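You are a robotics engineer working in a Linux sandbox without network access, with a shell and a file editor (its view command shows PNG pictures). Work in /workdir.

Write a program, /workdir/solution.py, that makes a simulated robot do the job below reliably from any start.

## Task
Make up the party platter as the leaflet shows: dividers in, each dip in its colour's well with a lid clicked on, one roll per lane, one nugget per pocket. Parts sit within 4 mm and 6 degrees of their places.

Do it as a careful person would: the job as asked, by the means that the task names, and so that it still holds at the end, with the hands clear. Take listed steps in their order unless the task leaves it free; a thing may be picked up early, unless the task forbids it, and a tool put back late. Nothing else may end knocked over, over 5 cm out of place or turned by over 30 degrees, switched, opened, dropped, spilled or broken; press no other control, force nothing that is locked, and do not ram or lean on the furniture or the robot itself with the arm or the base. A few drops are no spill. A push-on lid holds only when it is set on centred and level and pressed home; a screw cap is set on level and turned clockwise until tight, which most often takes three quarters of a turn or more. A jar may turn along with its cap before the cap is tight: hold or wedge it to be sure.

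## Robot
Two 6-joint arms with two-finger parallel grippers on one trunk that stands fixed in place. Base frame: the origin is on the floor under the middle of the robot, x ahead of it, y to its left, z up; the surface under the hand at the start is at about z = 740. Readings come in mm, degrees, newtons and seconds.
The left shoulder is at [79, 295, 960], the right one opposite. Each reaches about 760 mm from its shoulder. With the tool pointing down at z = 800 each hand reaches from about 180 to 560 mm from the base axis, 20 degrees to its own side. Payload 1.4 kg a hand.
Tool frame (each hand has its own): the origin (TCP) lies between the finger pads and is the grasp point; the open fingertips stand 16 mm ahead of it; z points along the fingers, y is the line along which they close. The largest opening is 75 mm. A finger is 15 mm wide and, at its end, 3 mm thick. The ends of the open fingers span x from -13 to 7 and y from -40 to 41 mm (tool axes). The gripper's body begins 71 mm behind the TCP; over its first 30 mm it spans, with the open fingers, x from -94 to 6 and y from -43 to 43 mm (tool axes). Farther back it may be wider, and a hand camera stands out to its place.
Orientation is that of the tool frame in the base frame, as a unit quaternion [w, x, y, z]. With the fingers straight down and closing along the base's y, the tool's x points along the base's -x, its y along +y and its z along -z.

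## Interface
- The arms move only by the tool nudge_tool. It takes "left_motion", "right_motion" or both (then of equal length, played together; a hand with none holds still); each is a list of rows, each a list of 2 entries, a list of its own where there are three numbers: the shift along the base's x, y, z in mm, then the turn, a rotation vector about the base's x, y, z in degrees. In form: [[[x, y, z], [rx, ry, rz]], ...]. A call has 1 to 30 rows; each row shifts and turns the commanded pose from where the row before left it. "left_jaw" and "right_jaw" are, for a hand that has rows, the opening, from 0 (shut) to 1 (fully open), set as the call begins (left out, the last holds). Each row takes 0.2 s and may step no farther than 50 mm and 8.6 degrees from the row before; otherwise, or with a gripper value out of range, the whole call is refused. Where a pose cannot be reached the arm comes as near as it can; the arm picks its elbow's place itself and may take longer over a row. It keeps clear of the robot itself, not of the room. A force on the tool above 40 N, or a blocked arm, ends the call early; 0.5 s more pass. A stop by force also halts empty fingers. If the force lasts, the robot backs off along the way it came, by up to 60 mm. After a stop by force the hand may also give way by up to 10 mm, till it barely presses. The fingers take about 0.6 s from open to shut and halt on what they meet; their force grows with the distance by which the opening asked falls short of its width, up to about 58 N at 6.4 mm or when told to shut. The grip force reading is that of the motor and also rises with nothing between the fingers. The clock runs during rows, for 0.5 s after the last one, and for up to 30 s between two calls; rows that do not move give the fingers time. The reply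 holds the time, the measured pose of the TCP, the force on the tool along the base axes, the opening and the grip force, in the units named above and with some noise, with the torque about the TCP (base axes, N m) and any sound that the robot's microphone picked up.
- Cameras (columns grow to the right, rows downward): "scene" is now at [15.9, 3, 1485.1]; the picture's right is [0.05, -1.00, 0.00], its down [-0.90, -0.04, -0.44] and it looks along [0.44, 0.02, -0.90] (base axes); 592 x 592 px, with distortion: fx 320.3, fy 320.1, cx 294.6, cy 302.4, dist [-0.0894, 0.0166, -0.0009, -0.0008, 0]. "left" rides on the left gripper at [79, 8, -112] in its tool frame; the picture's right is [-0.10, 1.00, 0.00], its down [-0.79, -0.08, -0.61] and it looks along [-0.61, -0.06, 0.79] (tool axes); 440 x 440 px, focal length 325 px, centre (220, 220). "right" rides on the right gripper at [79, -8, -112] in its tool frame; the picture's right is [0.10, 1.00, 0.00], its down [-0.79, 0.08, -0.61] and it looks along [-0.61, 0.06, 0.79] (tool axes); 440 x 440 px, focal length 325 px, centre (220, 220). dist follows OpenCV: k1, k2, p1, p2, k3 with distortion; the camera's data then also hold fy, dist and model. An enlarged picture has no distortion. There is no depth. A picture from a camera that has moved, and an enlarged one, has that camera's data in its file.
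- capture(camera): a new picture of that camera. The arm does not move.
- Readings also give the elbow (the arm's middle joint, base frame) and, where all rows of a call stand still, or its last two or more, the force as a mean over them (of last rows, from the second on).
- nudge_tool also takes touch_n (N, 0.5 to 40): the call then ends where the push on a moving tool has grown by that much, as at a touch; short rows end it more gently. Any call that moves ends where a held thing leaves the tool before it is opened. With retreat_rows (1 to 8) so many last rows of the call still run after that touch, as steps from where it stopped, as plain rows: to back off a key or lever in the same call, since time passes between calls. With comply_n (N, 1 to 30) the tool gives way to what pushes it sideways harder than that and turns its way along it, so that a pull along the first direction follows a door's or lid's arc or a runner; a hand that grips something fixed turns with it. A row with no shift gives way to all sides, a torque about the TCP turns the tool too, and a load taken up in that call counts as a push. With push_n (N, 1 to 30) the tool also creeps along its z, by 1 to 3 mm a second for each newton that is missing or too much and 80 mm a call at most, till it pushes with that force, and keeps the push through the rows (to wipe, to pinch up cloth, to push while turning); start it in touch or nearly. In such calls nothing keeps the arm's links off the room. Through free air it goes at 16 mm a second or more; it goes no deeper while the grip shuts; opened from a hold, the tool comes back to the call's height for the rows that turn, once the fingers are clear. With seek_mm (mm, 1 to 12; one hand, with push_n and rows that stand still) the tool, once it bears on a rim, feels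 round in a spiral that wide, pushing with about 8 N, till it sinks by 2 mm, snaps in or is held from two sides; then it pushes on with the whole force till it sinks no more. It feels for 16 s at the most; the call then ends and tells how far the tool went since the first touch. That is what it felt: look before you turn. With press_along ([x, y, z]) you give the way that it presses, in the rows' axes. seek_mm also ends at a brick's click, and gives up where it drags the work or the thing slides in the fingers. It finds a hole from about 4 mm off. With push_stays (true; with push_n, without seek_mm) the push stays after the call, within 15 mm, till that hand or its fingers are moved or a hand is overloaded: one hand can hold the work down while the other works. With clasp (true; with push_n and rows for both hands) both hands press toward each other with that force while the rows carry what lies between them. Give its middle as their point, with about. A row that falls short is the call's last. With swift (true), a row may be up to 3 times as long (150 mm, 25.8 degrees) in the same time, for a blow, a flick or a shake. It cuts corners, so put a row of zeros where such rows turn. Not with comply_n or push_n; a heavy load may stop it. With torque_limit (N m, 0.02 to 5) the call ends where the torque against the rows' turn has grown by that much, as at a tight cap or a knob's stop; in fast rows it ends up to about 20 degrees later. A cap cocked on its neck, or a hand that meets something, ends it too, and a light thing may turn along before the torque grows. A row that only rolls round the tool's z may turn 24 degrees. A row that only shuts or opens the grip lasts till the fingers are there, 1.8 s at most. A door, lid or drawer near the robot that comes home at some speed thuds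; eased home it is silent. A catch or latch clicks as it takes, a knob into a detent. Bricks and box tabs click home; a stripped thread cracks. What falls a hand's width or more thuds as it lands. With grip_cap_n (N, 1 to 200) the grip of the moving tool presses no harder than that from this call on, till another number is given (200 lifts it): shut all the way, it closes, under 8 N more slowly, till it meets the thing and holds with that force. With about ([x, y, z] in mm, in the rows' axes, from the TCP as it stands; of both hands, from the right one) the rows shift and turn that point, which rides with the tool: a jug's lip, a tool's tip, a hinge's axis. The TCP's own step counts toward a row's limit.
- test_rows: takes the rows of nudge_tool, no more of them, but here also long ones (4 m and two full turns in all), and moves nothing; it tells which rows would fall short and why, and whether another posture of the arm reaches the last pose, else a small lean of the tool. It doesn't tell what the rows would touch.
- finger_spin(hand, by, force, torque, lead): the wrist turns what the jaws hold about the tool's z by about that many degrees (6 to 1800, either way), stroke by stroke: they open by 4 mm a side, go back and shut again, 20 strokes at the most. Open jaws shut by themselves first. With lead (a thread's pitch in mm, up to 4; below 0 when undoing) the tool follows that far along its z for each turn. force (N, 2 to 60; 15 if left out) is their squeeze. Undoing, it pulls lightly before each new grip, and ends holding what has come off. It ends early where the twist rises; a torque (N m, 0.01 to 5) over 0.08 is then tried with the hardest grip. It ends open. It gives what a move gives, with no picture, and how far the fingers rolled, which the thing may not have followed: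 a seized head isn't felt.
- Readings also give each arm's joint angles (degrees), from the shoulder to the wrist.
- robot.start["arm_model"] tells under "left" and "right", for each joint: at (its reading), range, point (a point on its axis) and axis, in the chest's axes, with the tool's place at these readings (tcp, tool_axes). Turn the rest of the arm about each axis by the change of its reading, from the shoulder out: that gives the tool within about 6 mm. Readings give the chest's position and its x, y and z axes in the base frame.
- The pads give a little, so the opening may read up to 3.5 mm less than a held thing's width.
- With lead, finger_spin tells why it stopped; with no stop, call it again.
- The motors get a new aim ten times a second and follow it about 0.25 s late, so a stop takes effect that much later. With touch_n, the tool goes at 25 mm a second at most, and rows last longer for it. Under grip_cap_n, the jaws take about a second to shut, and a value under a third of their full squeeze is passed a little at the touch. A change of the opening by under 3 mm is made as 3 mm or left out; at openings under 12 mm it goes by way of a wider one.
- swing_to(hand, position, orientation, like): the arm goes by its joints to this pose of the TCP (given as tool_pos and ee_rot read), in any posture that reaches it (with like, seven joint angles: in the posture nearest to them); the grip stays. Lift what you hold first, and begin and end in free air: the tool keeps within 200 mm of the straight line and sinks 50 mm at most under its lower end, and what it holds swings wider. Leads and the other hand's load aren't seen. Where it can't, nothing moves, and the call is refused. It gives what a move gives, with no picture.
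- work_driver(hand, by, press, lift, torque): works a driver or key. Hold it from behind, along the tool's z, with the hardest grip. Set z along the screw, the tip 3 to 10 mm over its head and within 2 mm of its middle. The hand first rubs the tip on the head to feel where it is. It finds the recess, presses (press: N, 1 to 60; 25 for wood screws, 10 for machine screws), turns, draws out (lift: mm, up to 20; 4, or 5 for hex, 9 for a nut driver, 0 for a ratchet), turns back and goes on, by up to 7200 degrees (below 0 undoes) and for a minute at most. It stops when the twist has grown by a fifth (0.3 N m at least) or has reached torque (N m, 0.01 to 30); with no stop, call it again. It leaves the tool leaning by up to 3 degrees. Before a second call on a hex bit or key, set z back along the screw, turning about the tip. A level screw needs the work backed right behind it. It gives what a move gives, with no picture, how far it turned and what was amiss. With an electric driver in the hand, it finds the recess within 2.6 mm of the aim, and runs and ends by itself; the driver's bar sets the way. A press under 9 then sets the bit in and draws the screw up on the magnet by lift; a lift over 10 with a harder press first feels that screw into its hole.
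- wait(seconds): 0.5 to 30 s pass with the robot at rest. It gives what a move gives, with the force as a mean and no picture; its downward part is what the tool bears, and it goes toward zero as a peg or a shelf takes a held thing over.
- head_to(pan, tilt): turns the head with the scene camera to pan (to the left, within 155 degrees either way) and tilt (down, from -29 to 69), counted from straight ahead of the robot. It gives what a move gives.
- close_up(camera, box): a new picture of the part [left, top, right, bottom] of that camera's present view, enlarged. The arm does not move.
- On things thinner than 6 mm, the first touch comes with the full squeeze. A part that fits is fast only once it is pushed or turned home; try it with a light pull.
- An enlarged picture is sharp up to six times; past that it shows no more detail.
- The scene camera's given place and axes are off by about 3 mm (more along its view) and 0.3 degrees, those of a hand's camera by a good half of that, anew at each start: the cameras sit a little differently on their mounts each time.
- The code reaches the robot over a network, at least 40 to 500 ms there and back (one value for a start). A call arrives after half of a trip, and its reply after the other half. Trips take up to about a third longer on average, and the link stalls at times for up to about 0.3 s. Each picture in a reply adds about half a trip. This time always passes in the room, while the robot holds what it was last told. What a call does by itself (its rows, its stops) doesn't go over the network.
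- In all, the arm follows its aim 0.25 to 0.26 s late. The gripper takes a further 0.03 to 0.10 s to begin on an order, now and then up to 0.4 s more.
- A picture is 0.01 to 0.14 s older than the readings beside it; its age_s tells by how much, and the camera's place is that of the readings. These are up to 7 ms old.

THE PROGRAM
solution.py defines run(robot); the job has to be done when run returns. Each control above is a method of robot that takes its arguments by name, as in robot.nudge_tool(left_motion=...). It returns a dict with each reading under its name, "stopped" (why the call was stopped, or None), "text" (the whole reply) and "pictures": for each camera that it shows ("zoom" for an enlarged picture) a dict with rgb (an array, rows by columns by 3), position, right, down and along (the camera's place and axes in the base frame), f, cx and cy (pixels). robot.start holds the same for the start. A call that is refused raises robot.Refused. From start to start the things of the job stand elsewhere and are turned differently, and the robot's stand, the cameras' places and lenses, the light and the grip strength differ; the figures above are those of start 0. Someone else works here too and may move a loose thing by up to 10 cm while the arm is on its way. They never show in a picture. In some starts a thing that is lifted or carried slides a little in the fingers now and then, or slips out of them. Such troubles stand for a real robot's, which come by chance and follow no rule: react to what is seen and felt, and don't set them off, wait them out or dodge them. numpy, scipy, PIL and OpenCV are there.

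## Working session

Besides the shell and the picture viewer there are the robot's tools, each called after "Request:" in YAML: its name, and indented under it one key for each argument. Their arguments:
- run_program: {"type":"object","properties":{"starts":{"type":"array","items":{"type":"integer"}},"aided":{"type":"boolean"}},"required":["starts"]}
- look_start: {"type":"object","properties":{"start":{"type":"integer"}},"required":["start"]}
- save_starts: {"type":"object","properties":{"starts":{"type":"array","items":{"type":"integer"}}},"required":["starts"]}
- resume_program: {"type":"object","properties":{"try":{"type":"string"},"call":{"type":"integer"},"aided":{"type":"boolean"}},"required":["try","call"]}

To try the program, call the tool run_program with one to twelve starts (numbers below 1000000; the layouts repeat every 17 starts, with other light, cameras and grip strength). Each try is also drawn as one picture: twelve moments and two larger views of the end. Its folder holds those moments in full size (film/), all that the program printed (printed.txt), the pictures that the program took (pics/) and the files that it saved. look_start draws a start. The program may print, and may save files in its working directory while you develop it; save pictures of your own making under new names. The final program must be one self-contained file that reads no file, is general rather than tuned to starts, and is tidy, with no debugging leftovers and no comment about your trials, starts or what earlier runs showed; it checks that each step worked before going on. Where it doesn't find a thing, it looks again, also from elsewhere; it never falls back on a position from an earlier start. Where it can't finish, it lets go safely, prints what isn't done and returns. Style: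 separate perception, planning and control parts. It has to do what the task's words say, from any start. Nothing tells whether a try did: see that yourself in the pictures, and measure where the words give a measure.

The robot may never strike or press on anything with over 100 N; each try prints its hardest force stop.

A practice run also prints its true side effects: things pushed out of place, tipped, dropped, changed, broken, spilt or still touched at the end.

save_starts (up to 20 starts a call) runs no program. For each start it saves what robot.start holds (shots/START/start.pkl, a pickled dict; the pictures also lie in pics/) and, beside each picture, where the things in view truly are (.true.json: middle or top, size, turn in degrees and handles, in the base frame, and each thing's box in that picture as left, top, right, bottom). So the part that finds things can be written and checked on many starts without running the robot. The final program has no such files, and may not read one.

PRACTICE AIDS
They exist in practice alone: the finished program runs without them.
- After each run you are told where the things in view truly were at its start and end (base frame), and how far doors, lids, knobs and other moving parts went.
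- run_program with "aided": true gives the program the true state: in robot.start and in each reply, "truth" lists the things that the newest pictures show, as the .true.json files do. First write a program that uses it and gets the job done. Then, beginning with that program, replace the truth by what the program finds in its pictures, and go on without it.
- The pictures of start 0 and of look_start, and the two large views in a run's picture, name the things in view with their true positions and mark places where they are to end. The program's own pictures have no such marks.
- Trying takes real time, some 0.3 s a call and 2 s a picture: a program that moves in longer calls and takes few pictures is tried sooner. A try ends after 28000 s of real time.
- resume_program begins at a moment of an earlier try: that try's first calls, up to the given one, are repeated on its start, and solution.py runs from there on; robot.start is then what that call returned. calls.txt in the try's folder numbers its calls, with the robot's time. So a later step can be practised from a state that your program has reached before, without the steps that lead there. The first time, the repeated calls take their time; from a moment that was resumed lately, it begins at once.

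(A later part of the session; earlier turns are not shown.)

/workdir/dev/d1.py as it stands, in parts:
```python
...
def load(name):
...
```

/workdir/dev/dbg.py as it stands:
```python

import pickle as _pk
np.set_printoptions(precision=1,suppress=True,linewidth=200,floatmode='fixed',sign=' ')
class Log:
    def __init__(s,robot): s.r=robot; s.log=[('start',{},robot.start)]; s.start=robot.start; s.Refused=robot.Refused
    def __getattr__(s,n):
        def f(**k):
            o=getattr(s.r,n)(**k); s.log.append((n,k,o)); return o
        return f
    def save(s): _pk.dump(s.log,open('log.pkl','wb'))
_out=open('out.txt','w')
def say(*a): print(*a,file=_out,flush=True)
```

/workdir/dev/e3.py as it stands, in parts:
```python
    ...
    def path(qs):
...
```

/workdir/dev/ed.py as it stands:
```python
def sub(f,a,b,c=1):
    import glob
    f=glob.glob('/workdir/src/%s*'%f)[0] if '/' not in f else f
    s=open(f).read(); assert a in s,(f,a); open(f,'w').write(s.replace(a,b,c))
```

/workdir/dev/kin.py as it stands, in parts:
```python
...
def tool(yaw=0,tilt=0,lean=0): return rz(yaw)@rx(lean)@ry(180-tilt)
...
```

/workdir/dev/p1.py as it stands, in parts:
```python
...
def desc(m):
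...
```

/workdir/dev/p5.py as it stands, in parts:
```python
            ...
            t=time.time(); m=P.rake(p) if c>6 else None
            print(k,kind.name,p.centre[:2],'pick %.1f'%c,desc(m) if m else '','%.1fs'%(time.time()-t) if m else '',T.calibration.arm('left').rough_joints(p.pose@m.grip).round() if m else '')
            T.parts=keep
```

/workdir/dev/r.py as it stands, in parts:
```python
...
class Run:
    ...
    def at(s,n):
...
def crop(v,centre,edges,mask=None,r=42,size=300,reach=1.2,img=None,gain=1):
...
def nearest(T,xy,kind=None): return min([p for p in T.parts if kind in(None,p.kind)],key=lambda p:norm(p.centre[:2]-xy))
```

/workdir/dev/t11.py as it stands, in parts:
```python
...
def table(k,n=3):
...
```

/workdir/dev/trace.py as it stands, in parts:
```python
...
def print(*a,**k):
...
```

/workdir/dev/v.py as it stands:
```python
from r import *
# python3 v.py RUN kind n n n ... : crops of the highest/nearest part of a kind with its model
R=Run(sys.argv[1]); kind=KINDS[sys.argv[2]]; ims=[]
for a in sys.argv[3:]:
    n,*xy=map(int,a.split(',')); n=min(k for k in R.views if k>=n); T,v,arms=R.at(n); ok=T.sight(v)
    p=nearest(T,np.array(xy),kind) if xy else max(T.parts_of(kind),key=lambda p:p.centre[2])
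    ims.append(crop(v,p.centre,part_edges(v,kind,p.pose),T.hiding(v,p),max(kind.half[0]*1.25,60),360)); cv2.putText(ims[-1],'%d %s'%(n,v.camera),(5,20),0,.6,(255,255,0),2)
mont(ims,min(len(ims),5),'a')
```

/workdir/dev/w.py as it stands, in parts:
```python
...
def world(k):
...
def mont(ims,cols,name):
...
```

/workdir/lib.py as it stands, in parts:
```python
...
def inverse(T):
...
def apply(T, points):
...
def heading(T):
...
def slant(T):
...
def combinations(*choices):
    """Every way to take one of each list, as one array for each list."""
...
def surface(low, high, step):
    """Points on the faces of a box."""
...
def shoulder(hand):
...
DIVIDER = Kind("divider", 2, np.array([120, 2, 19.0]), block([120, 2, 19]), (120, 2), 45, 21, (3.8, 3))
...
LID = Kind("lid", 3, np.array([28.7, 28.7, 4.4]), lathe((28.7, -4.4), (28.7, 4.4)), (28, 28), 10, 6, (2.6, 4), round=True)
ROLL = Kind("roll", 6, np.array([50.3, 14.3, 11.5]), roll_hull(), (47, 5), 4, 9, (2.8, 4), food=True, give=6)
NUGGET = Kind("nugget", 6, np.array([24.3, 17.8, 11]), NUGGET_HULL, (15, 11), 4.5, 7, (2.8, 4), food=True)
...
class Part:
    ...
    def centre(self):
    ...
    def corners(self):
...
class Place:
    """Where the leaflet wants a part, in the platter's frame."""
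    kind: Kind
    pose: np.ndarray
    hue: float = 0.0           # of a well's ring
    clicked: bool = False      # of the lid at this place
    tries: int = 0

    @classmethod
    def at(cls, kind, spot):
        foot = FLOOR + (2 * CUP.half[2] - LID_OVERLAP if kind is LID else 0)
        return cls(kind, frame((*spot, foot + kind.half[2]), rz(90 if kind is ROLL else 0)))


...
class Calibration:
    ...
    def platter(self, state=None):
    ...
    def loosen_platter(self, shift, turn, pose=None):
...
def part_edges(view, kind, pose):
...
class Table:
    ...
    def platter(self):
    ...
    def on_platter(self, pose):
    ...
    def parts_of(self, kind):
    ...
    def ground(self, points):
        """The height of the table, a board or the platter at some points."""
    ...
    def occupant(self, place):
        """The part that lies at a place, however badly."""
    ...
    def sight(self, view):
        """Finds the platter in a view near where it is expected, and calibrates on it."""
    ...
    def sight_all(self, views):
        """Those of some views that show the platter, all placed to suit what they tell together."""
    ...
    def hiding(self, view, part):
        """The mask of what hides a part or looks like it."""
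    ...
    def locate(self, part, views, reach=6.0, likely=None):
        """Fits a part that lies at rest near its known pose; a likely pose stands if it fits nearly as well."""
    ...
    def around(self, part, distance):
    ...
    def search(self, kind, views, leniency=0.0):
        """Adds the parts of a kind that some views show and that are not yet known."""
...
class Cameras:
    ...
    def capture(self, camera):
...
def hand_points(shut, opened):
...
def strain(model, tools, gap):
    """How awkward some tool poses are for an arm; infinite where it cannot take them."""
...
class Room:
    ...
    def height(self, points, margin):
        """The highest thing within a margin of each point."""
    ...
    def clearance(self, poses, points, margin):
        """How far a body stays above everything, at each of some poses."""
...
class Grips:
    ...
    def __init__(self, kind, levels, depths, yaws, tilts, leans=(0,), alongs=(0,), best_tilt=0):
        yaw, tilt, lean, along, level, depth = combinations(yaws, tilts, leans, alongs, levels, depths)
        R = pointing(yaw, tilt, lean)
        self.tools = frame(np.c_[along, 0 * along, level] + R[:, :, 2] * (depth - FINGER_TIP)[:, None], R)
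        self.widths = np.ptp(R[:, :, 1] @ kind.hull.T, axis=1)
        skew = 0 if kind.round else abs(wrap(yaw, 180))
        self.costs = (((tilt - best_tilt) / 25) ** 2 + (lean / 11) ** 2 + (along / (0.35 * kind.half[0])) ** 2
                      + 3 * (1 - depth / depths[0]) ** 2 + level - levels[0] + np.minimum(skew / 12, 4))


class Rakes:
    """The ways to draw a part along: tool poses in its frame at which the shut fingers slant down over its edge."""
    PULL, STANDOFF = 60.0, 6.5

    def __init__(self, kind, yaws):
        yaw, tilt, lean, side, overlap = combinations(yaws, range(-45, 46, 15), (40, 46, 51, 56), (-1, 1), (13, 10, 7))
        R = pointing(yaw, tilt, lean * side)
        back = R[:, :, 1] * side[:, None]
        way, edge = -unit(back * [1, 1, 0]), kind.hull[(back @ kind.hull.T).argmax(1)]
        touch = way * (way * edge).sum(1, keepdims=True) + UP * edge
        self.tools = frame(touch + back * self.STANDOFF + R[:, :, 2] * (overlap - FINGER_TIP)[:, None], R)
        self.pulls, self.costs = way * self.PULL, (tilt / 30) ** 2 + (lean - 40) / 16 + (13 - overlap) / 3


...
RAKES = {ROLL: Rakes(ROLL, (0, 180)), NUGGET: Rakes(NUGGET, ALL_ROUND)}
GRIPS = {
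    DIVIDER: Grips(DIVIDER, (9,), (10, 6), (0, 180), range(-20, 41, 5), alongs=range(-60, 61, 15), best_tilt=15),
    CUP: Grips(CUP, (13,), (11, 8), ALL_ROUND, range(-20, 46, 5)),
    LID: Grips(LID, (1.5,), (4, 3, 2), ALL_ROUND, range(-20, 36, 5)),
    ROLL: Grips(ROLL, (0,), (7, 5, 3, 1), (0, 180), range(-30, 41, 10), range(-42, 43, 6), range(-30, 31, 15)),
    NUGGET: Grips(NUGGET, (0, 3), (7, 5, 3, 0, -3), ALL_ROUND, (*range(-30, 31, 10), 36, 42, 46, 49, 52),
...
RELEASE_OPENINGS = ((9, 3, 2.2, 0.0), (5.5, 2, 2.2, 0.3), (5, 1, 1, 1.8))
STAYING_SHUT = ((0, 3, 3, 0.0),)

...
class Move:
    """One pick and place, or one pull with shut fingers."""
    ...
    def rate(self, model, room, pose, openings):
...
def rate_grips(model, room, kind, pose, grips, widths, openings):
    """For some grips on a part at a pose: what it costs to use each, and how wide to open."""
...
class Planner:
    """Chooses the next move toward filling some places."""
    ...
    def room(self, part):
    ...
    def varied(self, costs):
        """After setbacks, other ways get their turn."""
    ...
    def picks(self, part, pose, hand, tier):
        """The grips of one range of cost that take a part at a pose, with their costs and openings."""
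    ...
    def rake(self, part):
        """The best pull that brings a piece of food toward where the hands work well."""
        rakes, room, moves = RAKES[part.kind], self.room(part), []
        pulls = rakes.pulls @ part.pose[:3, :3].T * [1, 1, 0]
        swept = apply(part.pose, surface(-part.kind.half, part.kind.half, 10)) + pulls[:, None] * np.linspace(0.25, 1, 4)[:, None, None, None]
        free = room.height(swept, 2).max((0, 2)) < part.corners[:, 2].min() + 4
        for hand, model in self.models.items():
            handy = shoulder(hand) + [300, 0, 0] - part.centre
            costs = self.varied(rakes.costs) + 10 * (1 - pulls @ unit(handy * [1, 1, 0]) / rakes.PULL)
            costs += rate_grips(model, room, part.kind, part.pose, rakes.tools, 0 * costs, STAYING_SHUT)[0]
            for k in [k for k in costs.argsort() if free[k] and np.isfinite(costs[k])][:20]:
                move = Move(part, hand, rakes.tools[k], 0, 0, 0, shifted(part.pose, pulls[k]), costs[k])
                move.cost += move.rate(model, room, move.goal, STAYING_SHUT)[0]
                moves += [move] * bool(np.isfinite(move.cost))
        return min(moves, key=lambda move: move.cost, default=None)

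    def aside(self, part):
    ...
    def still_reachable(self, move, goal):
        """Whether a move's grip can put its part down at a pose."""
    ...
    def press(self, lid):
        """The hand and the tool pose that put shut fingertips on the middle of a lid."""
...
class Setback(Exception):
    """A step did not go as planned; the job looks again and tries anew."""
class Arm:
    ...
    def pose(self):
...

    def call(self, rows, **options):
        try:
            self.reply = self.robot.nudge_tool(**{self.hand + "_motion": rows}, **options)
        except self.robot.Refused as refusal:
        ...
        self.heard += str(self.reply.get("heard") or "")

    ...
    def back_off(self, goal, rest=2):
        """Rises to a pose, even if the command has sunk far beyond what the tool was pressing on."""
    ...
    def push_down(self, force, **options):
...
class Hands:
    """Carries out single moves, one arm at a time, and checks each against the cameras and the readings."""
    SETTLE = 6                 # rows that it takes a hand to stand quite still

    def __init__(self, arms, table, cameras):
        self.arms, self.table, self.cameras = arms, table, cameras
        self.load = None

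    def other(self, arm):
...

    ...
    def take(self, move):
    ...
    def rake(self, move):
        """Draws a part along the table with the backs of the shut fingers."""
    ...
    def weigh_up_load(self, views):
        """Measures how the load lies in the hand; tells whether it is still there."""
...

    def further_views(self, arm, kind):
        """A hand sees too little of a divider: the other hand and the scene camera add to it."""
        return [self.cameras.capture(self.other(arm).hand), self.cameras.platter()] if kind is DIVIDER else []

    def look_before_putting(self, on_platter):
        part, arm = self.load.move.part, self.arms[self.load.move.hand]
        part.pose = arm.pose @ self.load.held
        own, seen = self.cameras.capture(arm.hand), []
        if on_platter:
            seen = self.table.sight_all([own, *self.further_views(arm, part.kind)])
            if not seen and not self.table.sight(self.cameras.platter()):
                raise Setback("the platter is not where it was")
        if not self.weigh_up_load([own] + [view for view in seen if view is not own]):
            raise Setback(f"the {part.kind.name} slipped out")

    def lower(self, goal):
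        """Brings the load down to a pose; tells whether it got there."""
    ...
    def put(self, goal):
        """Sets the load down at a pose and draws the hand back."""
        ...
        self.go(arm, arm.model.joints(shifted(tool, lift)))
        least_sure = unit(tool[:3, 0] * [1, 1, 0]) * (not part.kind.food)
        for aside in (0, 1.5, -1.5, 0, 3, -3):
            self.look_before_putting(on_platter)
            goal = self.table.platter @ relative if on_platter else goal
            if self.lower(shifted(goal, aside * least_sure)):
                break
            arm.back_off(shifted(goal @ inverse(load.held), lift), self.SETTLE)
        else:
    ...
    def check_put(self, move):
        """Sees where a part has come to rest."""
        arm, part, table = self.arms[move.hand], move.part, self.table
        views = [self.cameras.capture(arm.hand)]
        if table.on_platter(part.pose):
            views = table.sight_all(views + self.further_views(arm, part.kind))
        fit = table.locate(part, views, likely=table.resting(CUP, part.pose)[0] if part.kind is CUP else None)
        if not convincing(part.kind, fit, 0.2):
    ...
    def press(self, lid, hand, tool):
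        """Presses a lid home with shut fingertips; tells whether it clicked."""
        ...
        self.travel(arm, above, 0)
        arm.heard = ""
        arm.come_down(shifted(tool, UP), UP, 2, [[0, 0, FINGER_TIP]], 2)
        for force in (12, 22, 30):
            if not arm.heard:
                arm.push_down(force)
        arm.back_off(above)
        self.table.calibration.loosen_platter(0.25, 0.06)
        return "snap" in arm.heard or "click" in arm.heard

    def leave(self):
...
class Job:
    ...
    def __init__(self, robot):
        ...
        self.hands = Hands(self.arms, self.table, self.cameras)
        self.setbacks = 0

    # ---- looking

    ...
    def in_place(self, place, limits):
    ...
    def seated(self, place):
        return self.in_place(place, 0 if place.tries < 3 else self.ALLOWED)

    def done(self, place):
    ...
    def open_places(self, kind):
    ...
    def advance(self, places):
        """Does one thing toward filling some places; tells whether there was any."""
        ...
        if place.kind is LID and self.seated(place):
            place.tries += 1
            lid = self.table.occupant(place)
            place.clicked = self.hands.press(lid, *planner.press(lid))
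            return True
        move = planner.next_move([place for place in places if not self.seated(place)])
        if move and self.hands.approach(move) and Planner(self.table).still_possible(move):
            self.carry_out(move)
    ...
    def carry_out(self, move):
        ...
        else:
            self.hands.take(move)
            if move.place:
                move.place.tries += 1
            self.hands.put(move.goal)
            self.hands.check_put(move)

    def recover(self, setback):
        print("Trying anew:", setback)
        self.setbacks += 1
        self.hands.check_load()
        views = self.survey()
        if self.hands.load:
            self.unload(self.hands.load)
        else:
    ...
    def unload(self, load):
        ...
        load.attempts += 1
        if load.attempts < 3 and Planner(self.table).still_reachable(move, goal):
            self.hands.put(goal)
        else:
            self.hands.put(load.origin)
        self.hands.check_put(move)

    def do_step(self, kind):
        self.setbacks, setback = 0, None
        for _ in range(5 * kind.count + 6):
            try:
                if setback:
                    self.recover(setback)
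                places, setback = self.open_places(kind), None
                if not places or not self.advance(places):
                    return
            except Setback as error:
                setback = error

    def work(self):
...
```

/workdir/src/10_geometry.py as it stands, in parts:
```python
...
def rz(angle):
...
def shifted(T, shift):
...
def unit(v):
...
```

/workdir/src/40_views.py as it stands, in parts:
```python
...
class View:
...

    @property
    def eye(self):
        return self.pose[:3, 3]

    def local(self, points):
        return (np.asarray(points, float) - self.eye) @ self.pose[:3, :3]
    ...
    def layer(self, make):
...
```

```bash
cd /workdir/dev; cat > p6.py <<'E'
from r import *
R=Run('025_start5'); T,v,arms=R.at(min(k for k in R.views if k>=651))
p=nearest(T,np.array([561,336]),NUGGET); print(p.centre,heading(p.pose),slant(p.pose)); print([ (b[:3,3].round(),round(heading(b))) for b in T.boards]); print(apply(inverse(T.boards[0]),p.centre))
P=Planner(T)
for t in zip(P.TIERS,P.TIERS[1:]):
    ch,c,g=P.picks(p,p.pose,'left',t); print(t,len(ch),np.isfinite(c).sum(),c.min(initial=np.inf))
G=GRIPS[NUGGET]; m=P.models['left']; e=strain(m,p.pose@G.tools,50); ok=np.isfinite(e)&(G.widths<40); print(ok.sum(), np.sort((e+G.costs)[ok])[:5])
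k=np.flatnonzero(ok)[np.argsort((e+G.costs)[ok])[:8]]
for i in k:
    Rr=G.tools[i,:3,:3]; print(round(np.degrees(np.arctan2(-Rr[0,1],Rr[1,1]))),round(np.degrees(np.arcsin(Rr[2,1]))),G.tools[i,:3,3].round(1),G.costs[i].round(1),e[i].round(1),[P.room(p).clearance((p.pose@G.tools[i])[None],hand_points(36,36+w),mm)[0].round(1) for w,mm in((15,4),(9,2),(5.5,1))])
E
python3 p6.py; python3 v.py 025_start5 nugget 651,561,336 654,561,336 683,566,334 ; cat r.py | head -0
```

```text
[ 561.9  336.1  749.5] 159.66987790348108 0.27225054962317013
[(array([ 331.0,  376.0,  740.0]), 4), (array([ 347.0, -280.0,  740.0]), 0)]
[227.6 -55.5   9.5]
(0, 1) 46 0 inf
(1, 2.5) 228 0 inf
(2.5, 5) 1578 1 13.376054775041869
(5, 8) 4850 29 8.536497959183674
(8, 12) 8306 194 8.571191836734695
(12, inf) 5152 257 12.237731060266086
1890 [ 0.6  0.7  0.9  1.0  1.0]
180 0 [ 3.1 -0.0  8.5] 0.6 0.0 [np.float64(-163.7), np.float64(-161.8), np.float64(-159.4)]
180 7 [ 1.6  1.1  8.8] 0.6 0.2 [np.float64(-170.3), np.float64(-166.8), np.float64(-166.1)]
180 0 [ 3.8 -0.0 10.3] 0.9 0.0 [np.float64(-161.5), np.float64(-158.2), np.float64(-157.6)]
180 7 [  1.9   1.3  10.8] 0.8 0.2 [np.float64(-167.9), np.float64(-164.4), np.float64(-164.2)]
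180 7 [ 3.1  1.0  8.4] 1.0 0.0 [np.float64(-167.0), np.float64(-164.7), np.float64(-162.3)]
180 -7 [ 3.1 -1.0  8.4] 1.0 0.0 [np.float64(-160.6), np.float64(-158.2), np.float64(-156.6)]
180 -7 [ 3.8 -1.3 10.3] 1.3 0.0 [np.float64(-157.0), np.float64(-155.2), np.float64(-154.7)]
180 7 [  3.8   1.3  10.3] 1.3 0.0 [np.float64(-163.4), np.float64(-161.1), np.float64(-160.4)]
```

```bash
cd /workdir/dev; cat >> p6.py <<'E'
print('leaflet',T.leaflet[:3,3],heading(T.leaflet), apply(inverse(T.leaflet),p.centre))
E
python3 p6.py | tail -1; ls ../runs/025_start5/ ../runs/025_start5/film | head -30; cat ../src/57*
```

```text
leaflet [ 461.0  104.6  740.0] -1.5 [  94.8  234.0    9.5]
../runs/025_start5/:
calls.txt
dev.pkl
film
film.png
log.pkl
out.txt
pics
printed.txt
solution.py

../runs/025_start5/film:
00_0s.png
01_48s.png
02_97s.png
03_162s.png
04_256s.png
05_404s.png
06_626s.png
07_772s.png
08_955s.png
09_1178s.png
10_1460s.png
11_1717s.png
def edge_strength(view):
    light = np.log(smooth(view.rgb, 0.8) + 10)
    light = np.dstack([light[..., 1], 2 * (light[..., :2] - light[..., 1:])])
    slope = np.sqrt(sum((d ** 2).sum(-1) for d in np.gradient(light, axis=(0, 1))))
    return np.where(view.covered, 0.6, ramp(slope, 0.01, 0.05))


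def search_outline(view, corners, middle, reach, step, turns):
    """The pose, within a reach of another, at which a quadrangle lies best on a picture's edges."""
    outline = np.vstack([np.linspace(a, b, 16)[1:-1] for a, b in zip(corners, np.roll(corners, 1, 0))])
    places = ground_grid(middle[:2, 3] - reach, middle[:2, 3] + reach, TABLE, step).reshape(-1, 1, 3)
    turned = middle[:3, :3] @ rz(turns)
    scores = np.array([sample(view.layer(edge_strength), view.project(places + outline @ R.T)).mean(1) for R in turned])
    turn, place = np.unravel_index(scores.argmax(), scores.shape)
    return frame(places[place, 0], turned[turn])


def refine_outline(view, corners, pose):
    return search_outline(view, corners, pose, 14, 1, np.arange(-2, 2.1, 0.5))


def search_furniture(view, platter):
    """The board on each side of the platter, and the leaflet that leans back behind it."""
    rough = [(corners, search_outline(view, corners, frame(platter[:3, 3] + offset), reach, 5, np.arange(-12, 13, 2)))
             for corners, offset, reach in ((BOARD_TOP, (0, 395, 0), (150, 105)), (BOARD_TOP, (0, -395, 0), (150, 105)),
                                            (LEAFLET[[0, 1, 4, 3]], (245, 0, 0), (135, 200)))]
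    *boards, leaflet = (refine_outline(view, *found) for found in rough)
    return boards, leaflet
```

View /workdir/runs/025_start5/film/10_1460s.png

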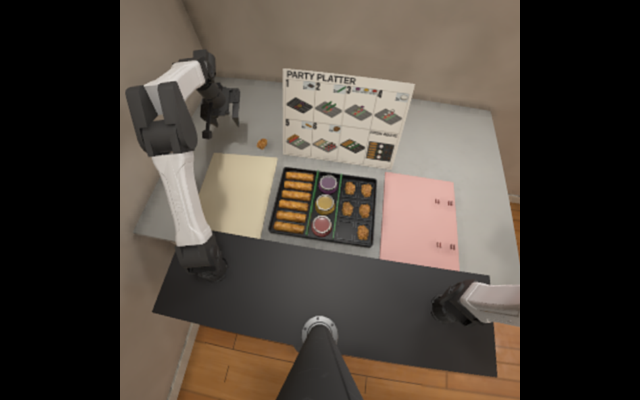

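```bash
cd /workdir/dev; python3 v.py 025_startg roll 130,176,452; cat > p7.py <<'E'
from r import *
R=Run('025_startg'); 
for n in sorted(k for k in R.views if 24<k<36):
    T,v,arms=R.at(n); T.parts=[p for p in T.parts if p.kind is not DIVIDER]
    if v.camera=='scene':
        T.search(DIVIDER,[v]); print(n,[(p.centre.round(1),round(heading(p.pose),1)) for p in T.parts_of(DIVIDER)])
print([t['centre'] for t in R.log[0][2].get('truth',[]) if 'div' in t['name']], [[t['centre'] for t in o.get('truth',[]) if 'div' in t['name']] for _,_,o in R.log[28:33]])
E
python3 p7.py
```

```text
26 []
27 [(array([ 321.8, -402.7,  767.0]), 1.5), (array([ 299.6, -355.4,  767.0]), 1.6)]
28 []
29 [(array([ 326.3, -403.0,  767.0]), 1.5), (array([ 310.5, -357.1,  767.0]), 1.5)]
30 []
31 []
32 [(array([ 326.8, -403.0,  767.0]), 1.5), (array([ 310.9, -357.1,  767.0]), 1.5)]
[[327.0, -355.0, 767.0], [328.0, -401.0, 767.0]] [[[327.0, -355.0, 767.0], [328.0, -401.0, 767.0]], [[327.0, -355.0, 767.0], [328.0, -401.0, 767.0]], [[327.0, -355.0, 767.0], [328.0, -401.0, 767.0]], [[327.0, -355.0, 767.0], [328.0, -401.0, 767.0]], [[327.0, -355.0, 767.0], [328.0, -401.0, 767.0]]]
```

```bash
cd /workdir/dev; cp ../tmp/a.png ../tmp/b.png; cat > p7.py <<'E'
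from r import *
R=Run('025_startg'); ims=[]
T,v,arms=R.at(32); T.parts=[p for p in T.parts if p.kind is not DIVIDER]; T.search(DIVIDER,[v]); ps=T.parts
p=T.parts_of(DIVIDER)[1]
ims.append(crop(v,p.centre,part_edges(v,DIVIDER,p.pose),T.hiding(v,p),170,480))
ims.append(crop(v,p.centre,[],None,170,480,img=v.layer(green)*200+50*~v.covered))
n=min(k for k in R.views if k>=35); T,v,arms=R.at(n); T.parts=ps
f=T.locate(p,[v],9); print(n,v.camera,f.pose[:3,3],f.matched,f.visible)
ims.append(crop(v,p.centre,part_edges(v,DIVIDER,f.pose),T.hiding(v,p),170,480))
mont(ims,3,'a')
E
python3 p7.py
```

```text
37 right [ 326.0 -352.6  767.0] 42 42
```

```bash
cd /workdir; cat > tmp/e1.py <<'E'
import sys; sys.path[:0]=['dev']
from ed import *
# rakes, grips
sub('75','(40, 46, 51, 56), (-1, 1), (13, 10, 7))','(40, 46, 51, 56), (-1, 1), (22, 19, 16, 13, 10))')
sub('75','(13 - overlap) / 3','(22 - overlap) / 4')
sub('75','STAYING_SHUT = ((0, 3, 3, 0.0),)','STAYING_SHUT = ((0, 4, 3, 0.0), (0, 1, 1, 4.0))')
sub('75','np.minimum(skew / 12, 4))','np.minimum(skew / 8, 8))')
# views at the platter
sub('85','''    def further_views(self, arm, kind):
        """A hand sees too little of a divider: the other hand and the scene camera add to it."""
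        return [self.cameras.capture(self.other(arm).hand), self.cameras.platter()] if kind is DIVIDER else []

    def look_before_putting(self, on_platter):
        part, arm = self.load.move.part, self.arms[self.load.move.hand]
        part.pose = arm.pose @ self.load.held
        own, seen = self.cameras.capture(arm.hand), []
        if on_platter:
            seen = self.table.sight_all([own, *self.further_views(arm, part.kind)])
            if not seen and not self.table.sight(self.cameras.platter()):
                raise Setback("the platter is not where it was")
        if not self.weigh_up_load([own] + [view for view in seen if view is not own]):
            raise Setback(f"the {part.kind.name} slipped out")
''','''    def views_of(self, part, arm, on_platter):
        """A hand's view of a part. It sees too little of a divider: the other cameras add to that."""
        own = self.cameras.capture(arm.hand)
        if not on_platter:
            return [own]
        further = [self.cameras.capture(self.other(arm).hand), self.cameras.platter()] if part.kind is DIVIDER else []
        seen = self.table.sight_all([own, *further])
        if not seen and not self.table.sight(self.cameras.platter()):
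            raise Setback("the platter is not where it was")
        return [own] + [view for view in seen if view is not own]
''')
sub('85','''        least_sure = unit(tool[:3, 0] * [1, 1, 0]) * (not part.kind.food)
        for aside in (0, 1.5, -1.5, 0, 3, -3):
            self.look_before_putting(on_platter)
            goal = self.table.platter @ relative if on_platter else goal
            if self.lower(shifted(goal, aside * least_sure)):
                break
''','''        arm.heard = ""
        for aside in np.zeros((3, 3)) if part.kind.food else self.GROPING @ rz(heading(tool)).T:
            part.pose = arm.pose @ load.held
            if not self.weigh_up_load(self.views_of(part, arm, on_platter)):
                raise Setback(f"the {part.kind.name} slipped out")
            goal = self.table.platter @ relative if on_platter else goal
            if self.lower(shifted(goal, aside)):
                break
''')
sub('85','''    SETTLE = 6                 # rows that it takes a hand to stand quite still
''','''    SETTLE = 6                 # rows that it takes a hand to stand quite still
    GROPING = np.array([(0, 0, 0), (1.5, 0, 0), (0, 1.2, 0), (0, -1.2, 0), (-1.5, 0, 0), (0, 0, 0), (3, 0, 0), (-3, 0, 0)])
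''')
sub('85','''        views = [self.cameras.capture(arm.hand)]
        if table.on_platter(part.pose):
            views = table.sight_all(views + self.further_views(arm, part.kind))
        fit =''','''        views = self.views_of(part, arm, table.on_platter(part.pose))
        fit =''')
sub('85','''            if not arm.heard:
                arm.push_down(force)
        arm.back_off(above)
        self.table.calibration.loosen_platter(0.25, 0.06)
        return "snap" in arm.heard or "click" in arm.heard
''','''            if not arm.clicked:
                arm.push_down(force)
        arm.back_off(above)
        self.table.calibration.loosen_platter(0.25, 0.06)
        return arm.clicked
''')
sub('80','''    def call(self, rows''','''    @property
    def clicked(self):
        return "snap" in self.heard or "click" in self.heard

    def call(self, rows''')
sub('30','''    clicked: bool = False      # of the lid at this place
''','''    clicked: bool = False      # the lid at this place has gone home
    balked: bool = False       # it has been pressed in vain
''')
sub('90','''        return self.in_place(place, 0 if place.tries < 3 else self.ALLOWED)
''','''        return self.in_place(place, 0 if place.tries < 3 else self.ALLOWED) and not place.balked
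''')
sub('90','''            place.tries += 1
            lid = self.table.occupant(place)
            place.clicked = self.hands.press(lid, *planner.press(lid))
            return True
''','''            lid = self.table.occupant(place)
            place.clicked = self.hands.press(lid, *planner.press(lid))
            place.balked = not place.clicked
            return True
''')
sub('90','''            self.hands.take(move)
            if move.place:
                move.place.tries += 1
            self.hands.put(move.goal)
            self.hands.check_put(move)
''','''            self.hands.take(move)
            if move.place:
                move.place.tries += 1
                move.place.balked = False
            self.deliver(move, move.goal)

    def deliver(self, move, goal):
        """Puts the load down; a lid may go home with that already."""
        self.hands.put(goal)
        if move.place and move.part.kind is LID:
            move.place.clicked = self.arms[move.hand].clicked
        self.hands.check_put(move)
''')
sub('90','''        if load.attempts < 3 and Planner(self.table).still_reachable(move, goal):
            self.hands.put(goal)
        else:
            self.hands.put(load.origin)
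        self.hands.check_put(move)
''','''        self.deliver(move, goal if load.attempts < 3 and Planner(self.table).still_reachable(move, goal) else load.origin)
''')
sub('90','''        self.setbacks, setback = 0, None
        for _ in range(5 * kind.count + 6):
            try:
                if setback:
                    self.recover(setback)
                places, setback = self.open_places(kind), None
                if not places or not self.advance(places):
                    return
            except Setback as error:
                setback = error
''','''        """Works on the places of one kind until all are filled, or it runs out of tries or of moves."""
        self.setbacks, setback, idle = 0, None, 0
        for _ in range(6 * kind.count + 8):
            try:
                if setback:
                    self.recover(setback)
                places, setback = self.open_places(kind), None
                if not places or idle == 3:
                    return
                if not self.advance(places):
                    idle += 1
                    raise Setback(f"no {kind.name} is found that can be put in")
            except Setback as error:
                setback, self.patience = error, self.patience - 1
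                if not self.patience:
                    raise
''')
sub('90','''        self.setbacks = 0

    # ---- looking''','''        self.setbacks, self.patience = 0, 30

    # ---- looking''')
E
python3 tmp/e1.py; cat src/10_geometry.py | grep -n "def heading" -A4; grep -n "heard" -r dev/w.py dev/*.py | head -5; cat build.sh
```

```text
101:def heading(T):
102-    return float(np.arctan2(T[1, 0], T[0, 0]) / DEG)
103-
104-
105-def slant(T):
dev/l.py:6:    if c=='nudge_tool': print(n,h[0],len(k[h+'_motion']),{a:(round(b,2) if isinstance(b,float) else b) for a,b in k.items() if 'motion' not in a},o['t'],o[h+'_tool_pos'],o[h+'_contact_force'],o[h+'_finger_gap'],o[h+'_finger_force'],o.get('heard') or '',(o['stopped'] or '')[:70],tr or '')
dev/trace.py:46:_wrap(Arm,'push_down',lambda s,f,**k:s.pose,lambda o,c,s,f,**k:say('  push',f,s.reply.get('heard'),difference(s.pose,c),s.reply[s.hand+'_contact_force'],s.reply['stopped'] or '',s.reply['text'].split('head pan')[1][20:] if k else ''))
#!/bin/bash
# build.sh -> lib.py (all of src) ; build.sh dev/x.py -> solution.py = lib + dev/dbg.py + x ; build.sh final -> solution.py = lib
cd /workdir; cat src/*.py > lib.py
if [ "$1" = final ]; then cp lib.py solution.py; elif [ -n "$1" ]; then cat lib.py dev/dbg.py "$@" > solution.py; fi
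```

```bash
cd /workdir; ./build.sh dev/trace.py && python3 -c "import solution" && cd dev && timeout 500 python3 p5.py 2>&1 | cut -c1-150 | head -30
```

```text
0 roll [ 177.6  399.7] pick 22.2   
0 nugget [ 623.4  236.9] pick 5.7   
1 roll [ 591.9  429.1] pick 1.7   
1 nugget [ 751.2  225.1] pick 21.4 l nugget(751,225)->(693,242)* c5.4 y15 t15 l-56 a0 g0/0/0 0.2s [ 3.0 84.0 43.0 -2.0 91.0 82.0]
2 roll [ 201.3  400.2] pick 2.2   
2 nugget [ 202.0  269.0] pick 5.2   
2 nugget [ 629.0  310.0] pick 5.2   
3 roll [ 194.4  305.7] pick 4.7   
3 nugget [ 195.8  174.1] pick 6.9 l nugget(195,174)->(234,219)* c1.1 y45 t-15 l-46 a0 g0/0/0 0.4s [ 26.0  43.0 123.0  46.0  52.0 -32.0]
3 nugget [ 615.5  188.4] pick 1.4   
5 roll [ 178.3  469.5] pick 0.5   
5 nugget [ 190.5  287.7] pick 7.3 l nugget(190,287)->(249,296)* c1.9 y0 t0 l-46 a0 g0/0/0 0.3s [ 10.0  40.0 130.0  57.0  77.0 -78.0]
6 roll [ 183.0  421.0] pick 3.5   
6 nugget [ 181.3  270.4] pick 1.7   
6 nugget [ 630.8  259.5] pick 5.3   
7 roll [ 624.0  331.6] pick 4.1   
7 nugget [ 597.2  230.1] pick 1.4   
8 roll [ 580.8  423.0] pick 4.4   
8 nugget [ 632.8  297.5] pick 3.6   
9 nugget [ 767.3  246.2] pick 17.8 l nugget(767,246)->(710,228)* c7.0 y150 t45 l56 a0 g0/0/0 0.3s [  0.0  85.0  45.0 -12.0  60.0 -81.0]
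10 roll [ 611.9  486.2] pick 2.9   
11 nugget [ 701.2  307.7] pick 2.8   
12 nugget [ 652.8  240.8] pick 2.7   
13 nugget [ 598.9  340.8] pick 0.8   
14 roll [ 193.5  490.9] pick 0.0   
14 nugget [ 578.7  419.2] pick 0.5   
15 roll [ 587.1  304.0] pick 0.9   
15 nugget [ 681.5  246.6] pick 3.1   
16 roll [ 173.9  451.8] pick 1.0   
16 nugget [ 184.3  324.7] pick 8.3 l nugget(184,324)->(244,330)* c3.9 y180 t0 l-46 a0 g0/0/0 0.4s [  3.0  40.0 130.0  59.0  86.0 -84.0]
```

```bash
cd /workdir/dev; cat > p8.py <<'E'
from p1 import *
for k,kind,idx in((0,ROLL,0),(1,NUGGET,-1),(9,NUGGET,-1),(16,NUGGET,0)):
    T=world(k); T.clips=[p.pose for p in T.parts_of(DIVIDER)]
    p=sorted(T.parts_of(kind),key=lambda p:p.centre[0])[idx]
    if k==0: T.parts=[q for q in T.parts if q is p or q.kind is not ROLL]
    else: T.parts=[q for q in T.parts if q is p or not q.kind.food]
    P=Planner(T); rakes=RAKES[kind]; room=P.room(p); m=P.models['left']
    c=rate_grips(m,room,kind,p.pose,rakes.tools,0*rakes.costs,STAYING_SHUT)[0]
    tips=apply(rakes.tools,[[0,0,16]])[:,0]
    print(k,np.isfinite(c).sum()); mv=P.rake(p); print(desc(mv) if mv else None, apply(mv.grip,[[0,0,16]]).round(1) if mv else '')
    for i in np.argsort(c+rakes.costs)[:5]: print('  ',c[i].round(1),rakes.costs[i].round(1),tips[i].round(1),rakes.pulls[i].round())
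E
python3 p8.py
```

```text
0 4
None 
   0.7 3.7 [  0.0  22.5   7.3] [ -0.0 -60.0  -0.0]
   0.8 3.7 [  0.0  22.5   7.3] [ -0.0 -60.0  -0.0]
   1.0 3.9 [  2.6  22.2   7.5] [ -0.0 -60.0  -0.0]
   1.0 5.0 [  5.0  21.5   9.1] [ -0.0 -60.0  -0.0]
   inf 3.4 [-13.4 -24.8   3.9] [ 0.0 60.0 -0.0]
1 93
l nugget(751,225)->(693,242)* c5.4 y15 t15 l-56 a0 g0/0/0 [[ 11.8 -27.9   5.4]]
   1.8 3.5 [  8.0 -31.4   3.9] [ 0.0 60.0 -0.0]
   2.6 2.8 [ 11.8 -27.9   5.4] [-16.0  58.0  -0.0]
   3.4 2.0 [ 13.1 -30.1   3.8] [-16.0  58.0  -0.0]
   2.9 2.5 [ -0.0 -33.2   2.7] [ 0.0 60.0 -0.0]
   3.7 1.8 [ -0.0 -35.7   1.0] [ 0.0 60.0 -0.0]
9 26
l nugget(767,246)->(710,228)* c7.0 y150 t45 l56 a0 g0/0/0 [[-25.6 -17.5   6.5]]
   2.0 4.0 [-25.6 -17.5   6.5] [30.0 52.0 -0.0]
   1.6 4.8 [-22.9 -17.0   7.7] [30.0 52.0 -0.0]
   1.2 5.5 [-20.2 -16.5   8.9] [30.0 52.0 -0.0]
   2.9 4.2 [-24.4 -15.2   7.7] [42.0 42.0 -0.0]
   0.9 6.2 [-17.4 -16.1  10.1] [30.0 52.0 -0.0]
16 180
l nugget(184,324)->(244,330)* c3.9 y180 t0 l-46 a0 g0/0/0 [[ 0.0 34.2 -3.1]]
   0.5 0.6 [-21.9  29.9  -6.2] [ 42.0 -42.0  -0.0]
   0.7 0.7 [-8.3 31.1  0.3] [ 16.0 -58.0  -0.0]
   0.7 0.7 [-16.1  27.9   0.3] [ 30.0 -52.0  -0.0]
   0.5 1.0 [-20.3  27.2  -6.0] [ 42.0 -42.0  -0.0]
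   1.0 0.6 [-14.2  36.0  -7.7] [ 30.0 -52.0  -0.0]
```

```bash
cd /workdir/dev; cat > p8.py <<'E'
from p1 import *
T=world(0); T.clips=[p.pose for p in T.parts_of(DIVIDER)]; kind=ROLL
p=sorted(T.parts_of(kind),key=lambda p:p.centre[0])[0]
T.parts=[q for q in T.parts if q is p or q.kind is not ROLL]
P=Planner(T); rakes=RAKES[kind]; room=P.room(p); m=P.models['left']; part=p
c=rate_grips(m,room,kind,p.pose,rakes.tools,0*rakes.costs,STAYING_SHUT)[0]
pulls = rakes.pulls @ part.pose[:3, :3].T * [1, 1, 0]
swept = apply(part.pose, surface(-part.kind.half, part.kind.half, 10)) + pulls[:, None] * np.linspace(0.25, 1, 4)[:, None, None, None]
free = room.height(swept, 2).max((0, 2))
for i in np.flatnonzero(np.isfinite(c)):
    print(free[i],part.corners[:,2].min(),pulls[i].round(),rate_grips(m,room,kind,shifted(p.pose,pulls[i]),rakes.tools[i][None],np.zeros(1),STAYING_SHUT), room.clearance(shifted(p.pose,pulls[i])@rakes.tools[i][None],hand_points(0,0),1))
print([(q.kind.name,q.centre.round()) for q in T.around(p,200)])
E
python3 p8.py
```

```text
748.0 744.6049109390754 [60.0 -1.0 -0.0] (array([ inf]), array([ 0.0])) [ 16.8]
748.0 744.6049109390754 [60.0 -1.0 -0.0] (array([ inf]), array([ 0.0])) [ 16.6]
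748.0 744.6049109390754 [60.0 -1.0 -0.0] (array([ inf]), array([ 0.0])) [ 15.0]
748.0 744.6049109390754 [60.0 -1.0 -0.0] (array([ inf]), array([ 0.0])) [ 16.7]
[('nugget', array([ 215.0,  281.0,  759.0]))]
```

```bash
cd /workdir; cat > tmp/e1.py <<'E'
import sys; sys.path[:0]=['dev']
from ed import *
sub('75','''    PULL, STANDOFF = 60.0, 6.5
''','''    STANDOFF = 6.5
''')
sub('75','''        yaw, tilt, lean, side, overlap = combinations(yaws, range(-45, 46, 15), (40, 46, 51, 56), (-1, 1), (22, 19, 16, 13, 10))
''','''        yaw, tilt, lean, side, overlap, pull = combinations(yaws, range(-45, 46, 15), (40, 46, 51, 56), (-1, 1),
                                                            range(7, 23, 3), (60, 36))
''')
sub('75','''        self.pulls, self.costs = way * self.PULL, (tilt / 30) ** 2 + (lean - 40) / 16 + (22 - overlap) / 4
''','''        self.pulls = way * pull[:, None]
        self.costs = (tilt / 30) ** 2 + (lean - 40) / 16 + (22 - overlap) / 3 + (60 - pull) / 10
''')
sub('75','''        for hand, model in self.models.items():
            handy = shoulder(hand) + [300, 0, 0] - part.centre
            costs = self.varied(rakes.costs) + 10 * (1 - pulls @ unit(handy * [1, 1, 0]) / rakes.PULL)
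            costs += rate_grips(model, room, part.kind, part.pose, rakes.tools, 0 * costs, STAYING_SHUT)[0]
            for k in [k for k in costs.argsort() if free[k] and np.isfinite(costs[k])][:20]:
                move = Move(part, hand, rakes.tools[k], 0, 0, 0, shifted(part.pose, pulls[k]), costs[k])
                move.cost += move.rate(model, room, move.goal, STAYING_SHUT)[0]
                moves += [move] * bool(np.isfinite(move.cost))
        return min(moves, key=lambda move: move.cost, default=None)
''','''        ends = inverse(part.pose) @ shifted(part.pose @ rakes.tools, pulls)
        for hand, model in self.models.items():
            handy = unit((shoulder(hand) + [300, 0, 0] - part.centre) * [1, 1, 0])
            costs = np.where(free, self.varied(rakes.costs) + 10 * (1 - unit(pulls) @ handy), np.inf)
            for tools in (rakes.tools, ends):
                able = np.isfinite(costs)
                costs[able] += rate_grips(model, room, part.kind, part.pose, tools[able], 0 * costs[able], STAYING_SHUT)[0]
            k = costs.argmin()
            if np.isfinite(costs[k]):
                moves.append(Move(part, hand, rakes.tools[k], 0, 0, 0, shifted(part.pose, pulls[k]), costs[k]))
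        return min(moves, key=lambda move: move.cost, default=None)
''')
sub('75','part.corners[:, 2].min() + 4','self.table.ground(part.corners).max() + 2')
E
python3 tmp/e1.py; ./build.sh; grep -n "def unit" -A3 src/10*; cd dev; sed -i 's/desc(m) if m else/desc(m)+str(apply(m.grip,[[0,0,16]])[0,2].round(1)) if m else/' p5.py; timeout 500 python3 p5.py 2>&1 | cut -c1-150 | grep "\*"
```

```text
93:def unit(v):
94-    return v / np.maximum(np.linalg.norm(v, axis=-1, keepdims=True), 1e-9)
95-
96-
0 roll [ 177.6  399.7] pick 22.2 l roll(177,399)->(237,398)* c8.3 y180 t0 l-46 a0 g0/0/08.4 0.1s [ -15.0   38.0  131.0   59.0  100.0 -103.0]
1 nugget [ 751.2  225.1] pick 21.4 l nugget(751,225)->(693,242)* c5.7 y15 t15 l-56 a0 g0/0/03.8 0.5s [ 3.0 85.0 40.0 -0.0 91.0 82.0]
3 nugget [ 195.8  174.1] pick 6.9 l nugget(195,174)->(234,219)* c1.1 y45 t-15 l-46 a0 g0/0/0-5.8 1.0s [ 26.0  43.0 123.0  46.0  52.0 -32.0]
5 nugget [ 190.5  287.7] pick 7.3 l nugget(190,287)->(249,296)* c1.9 y0 t0 l-46 a0 g0/0/0-4.4 0.9s [ 10.0  40.0 130.0  57.0  77.0 -78.0]
9 nugget [ 767.3  246.2] pick 17.8 l nugget(767,246)->(710,228)* c7.2 y150 t45 l56 a0 g0/0/06.5 0.6s [  0.0  85.0  45.0 -12.0  60.0 -81.0]
16 nugget [ 184.3  324.7] pick 8.3 l nugget(184,324)->(244,330)* c4.4 y180 t0 l-46 a0 g0/0/0-3.1 0.9s [  3.0  40.0 130.0  59.0  86.0 -84.0]
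```

```bash
cd /workdir; ./build.sh dev/trace.py && python3 -c "import solution"
```

```text
(no output)
```

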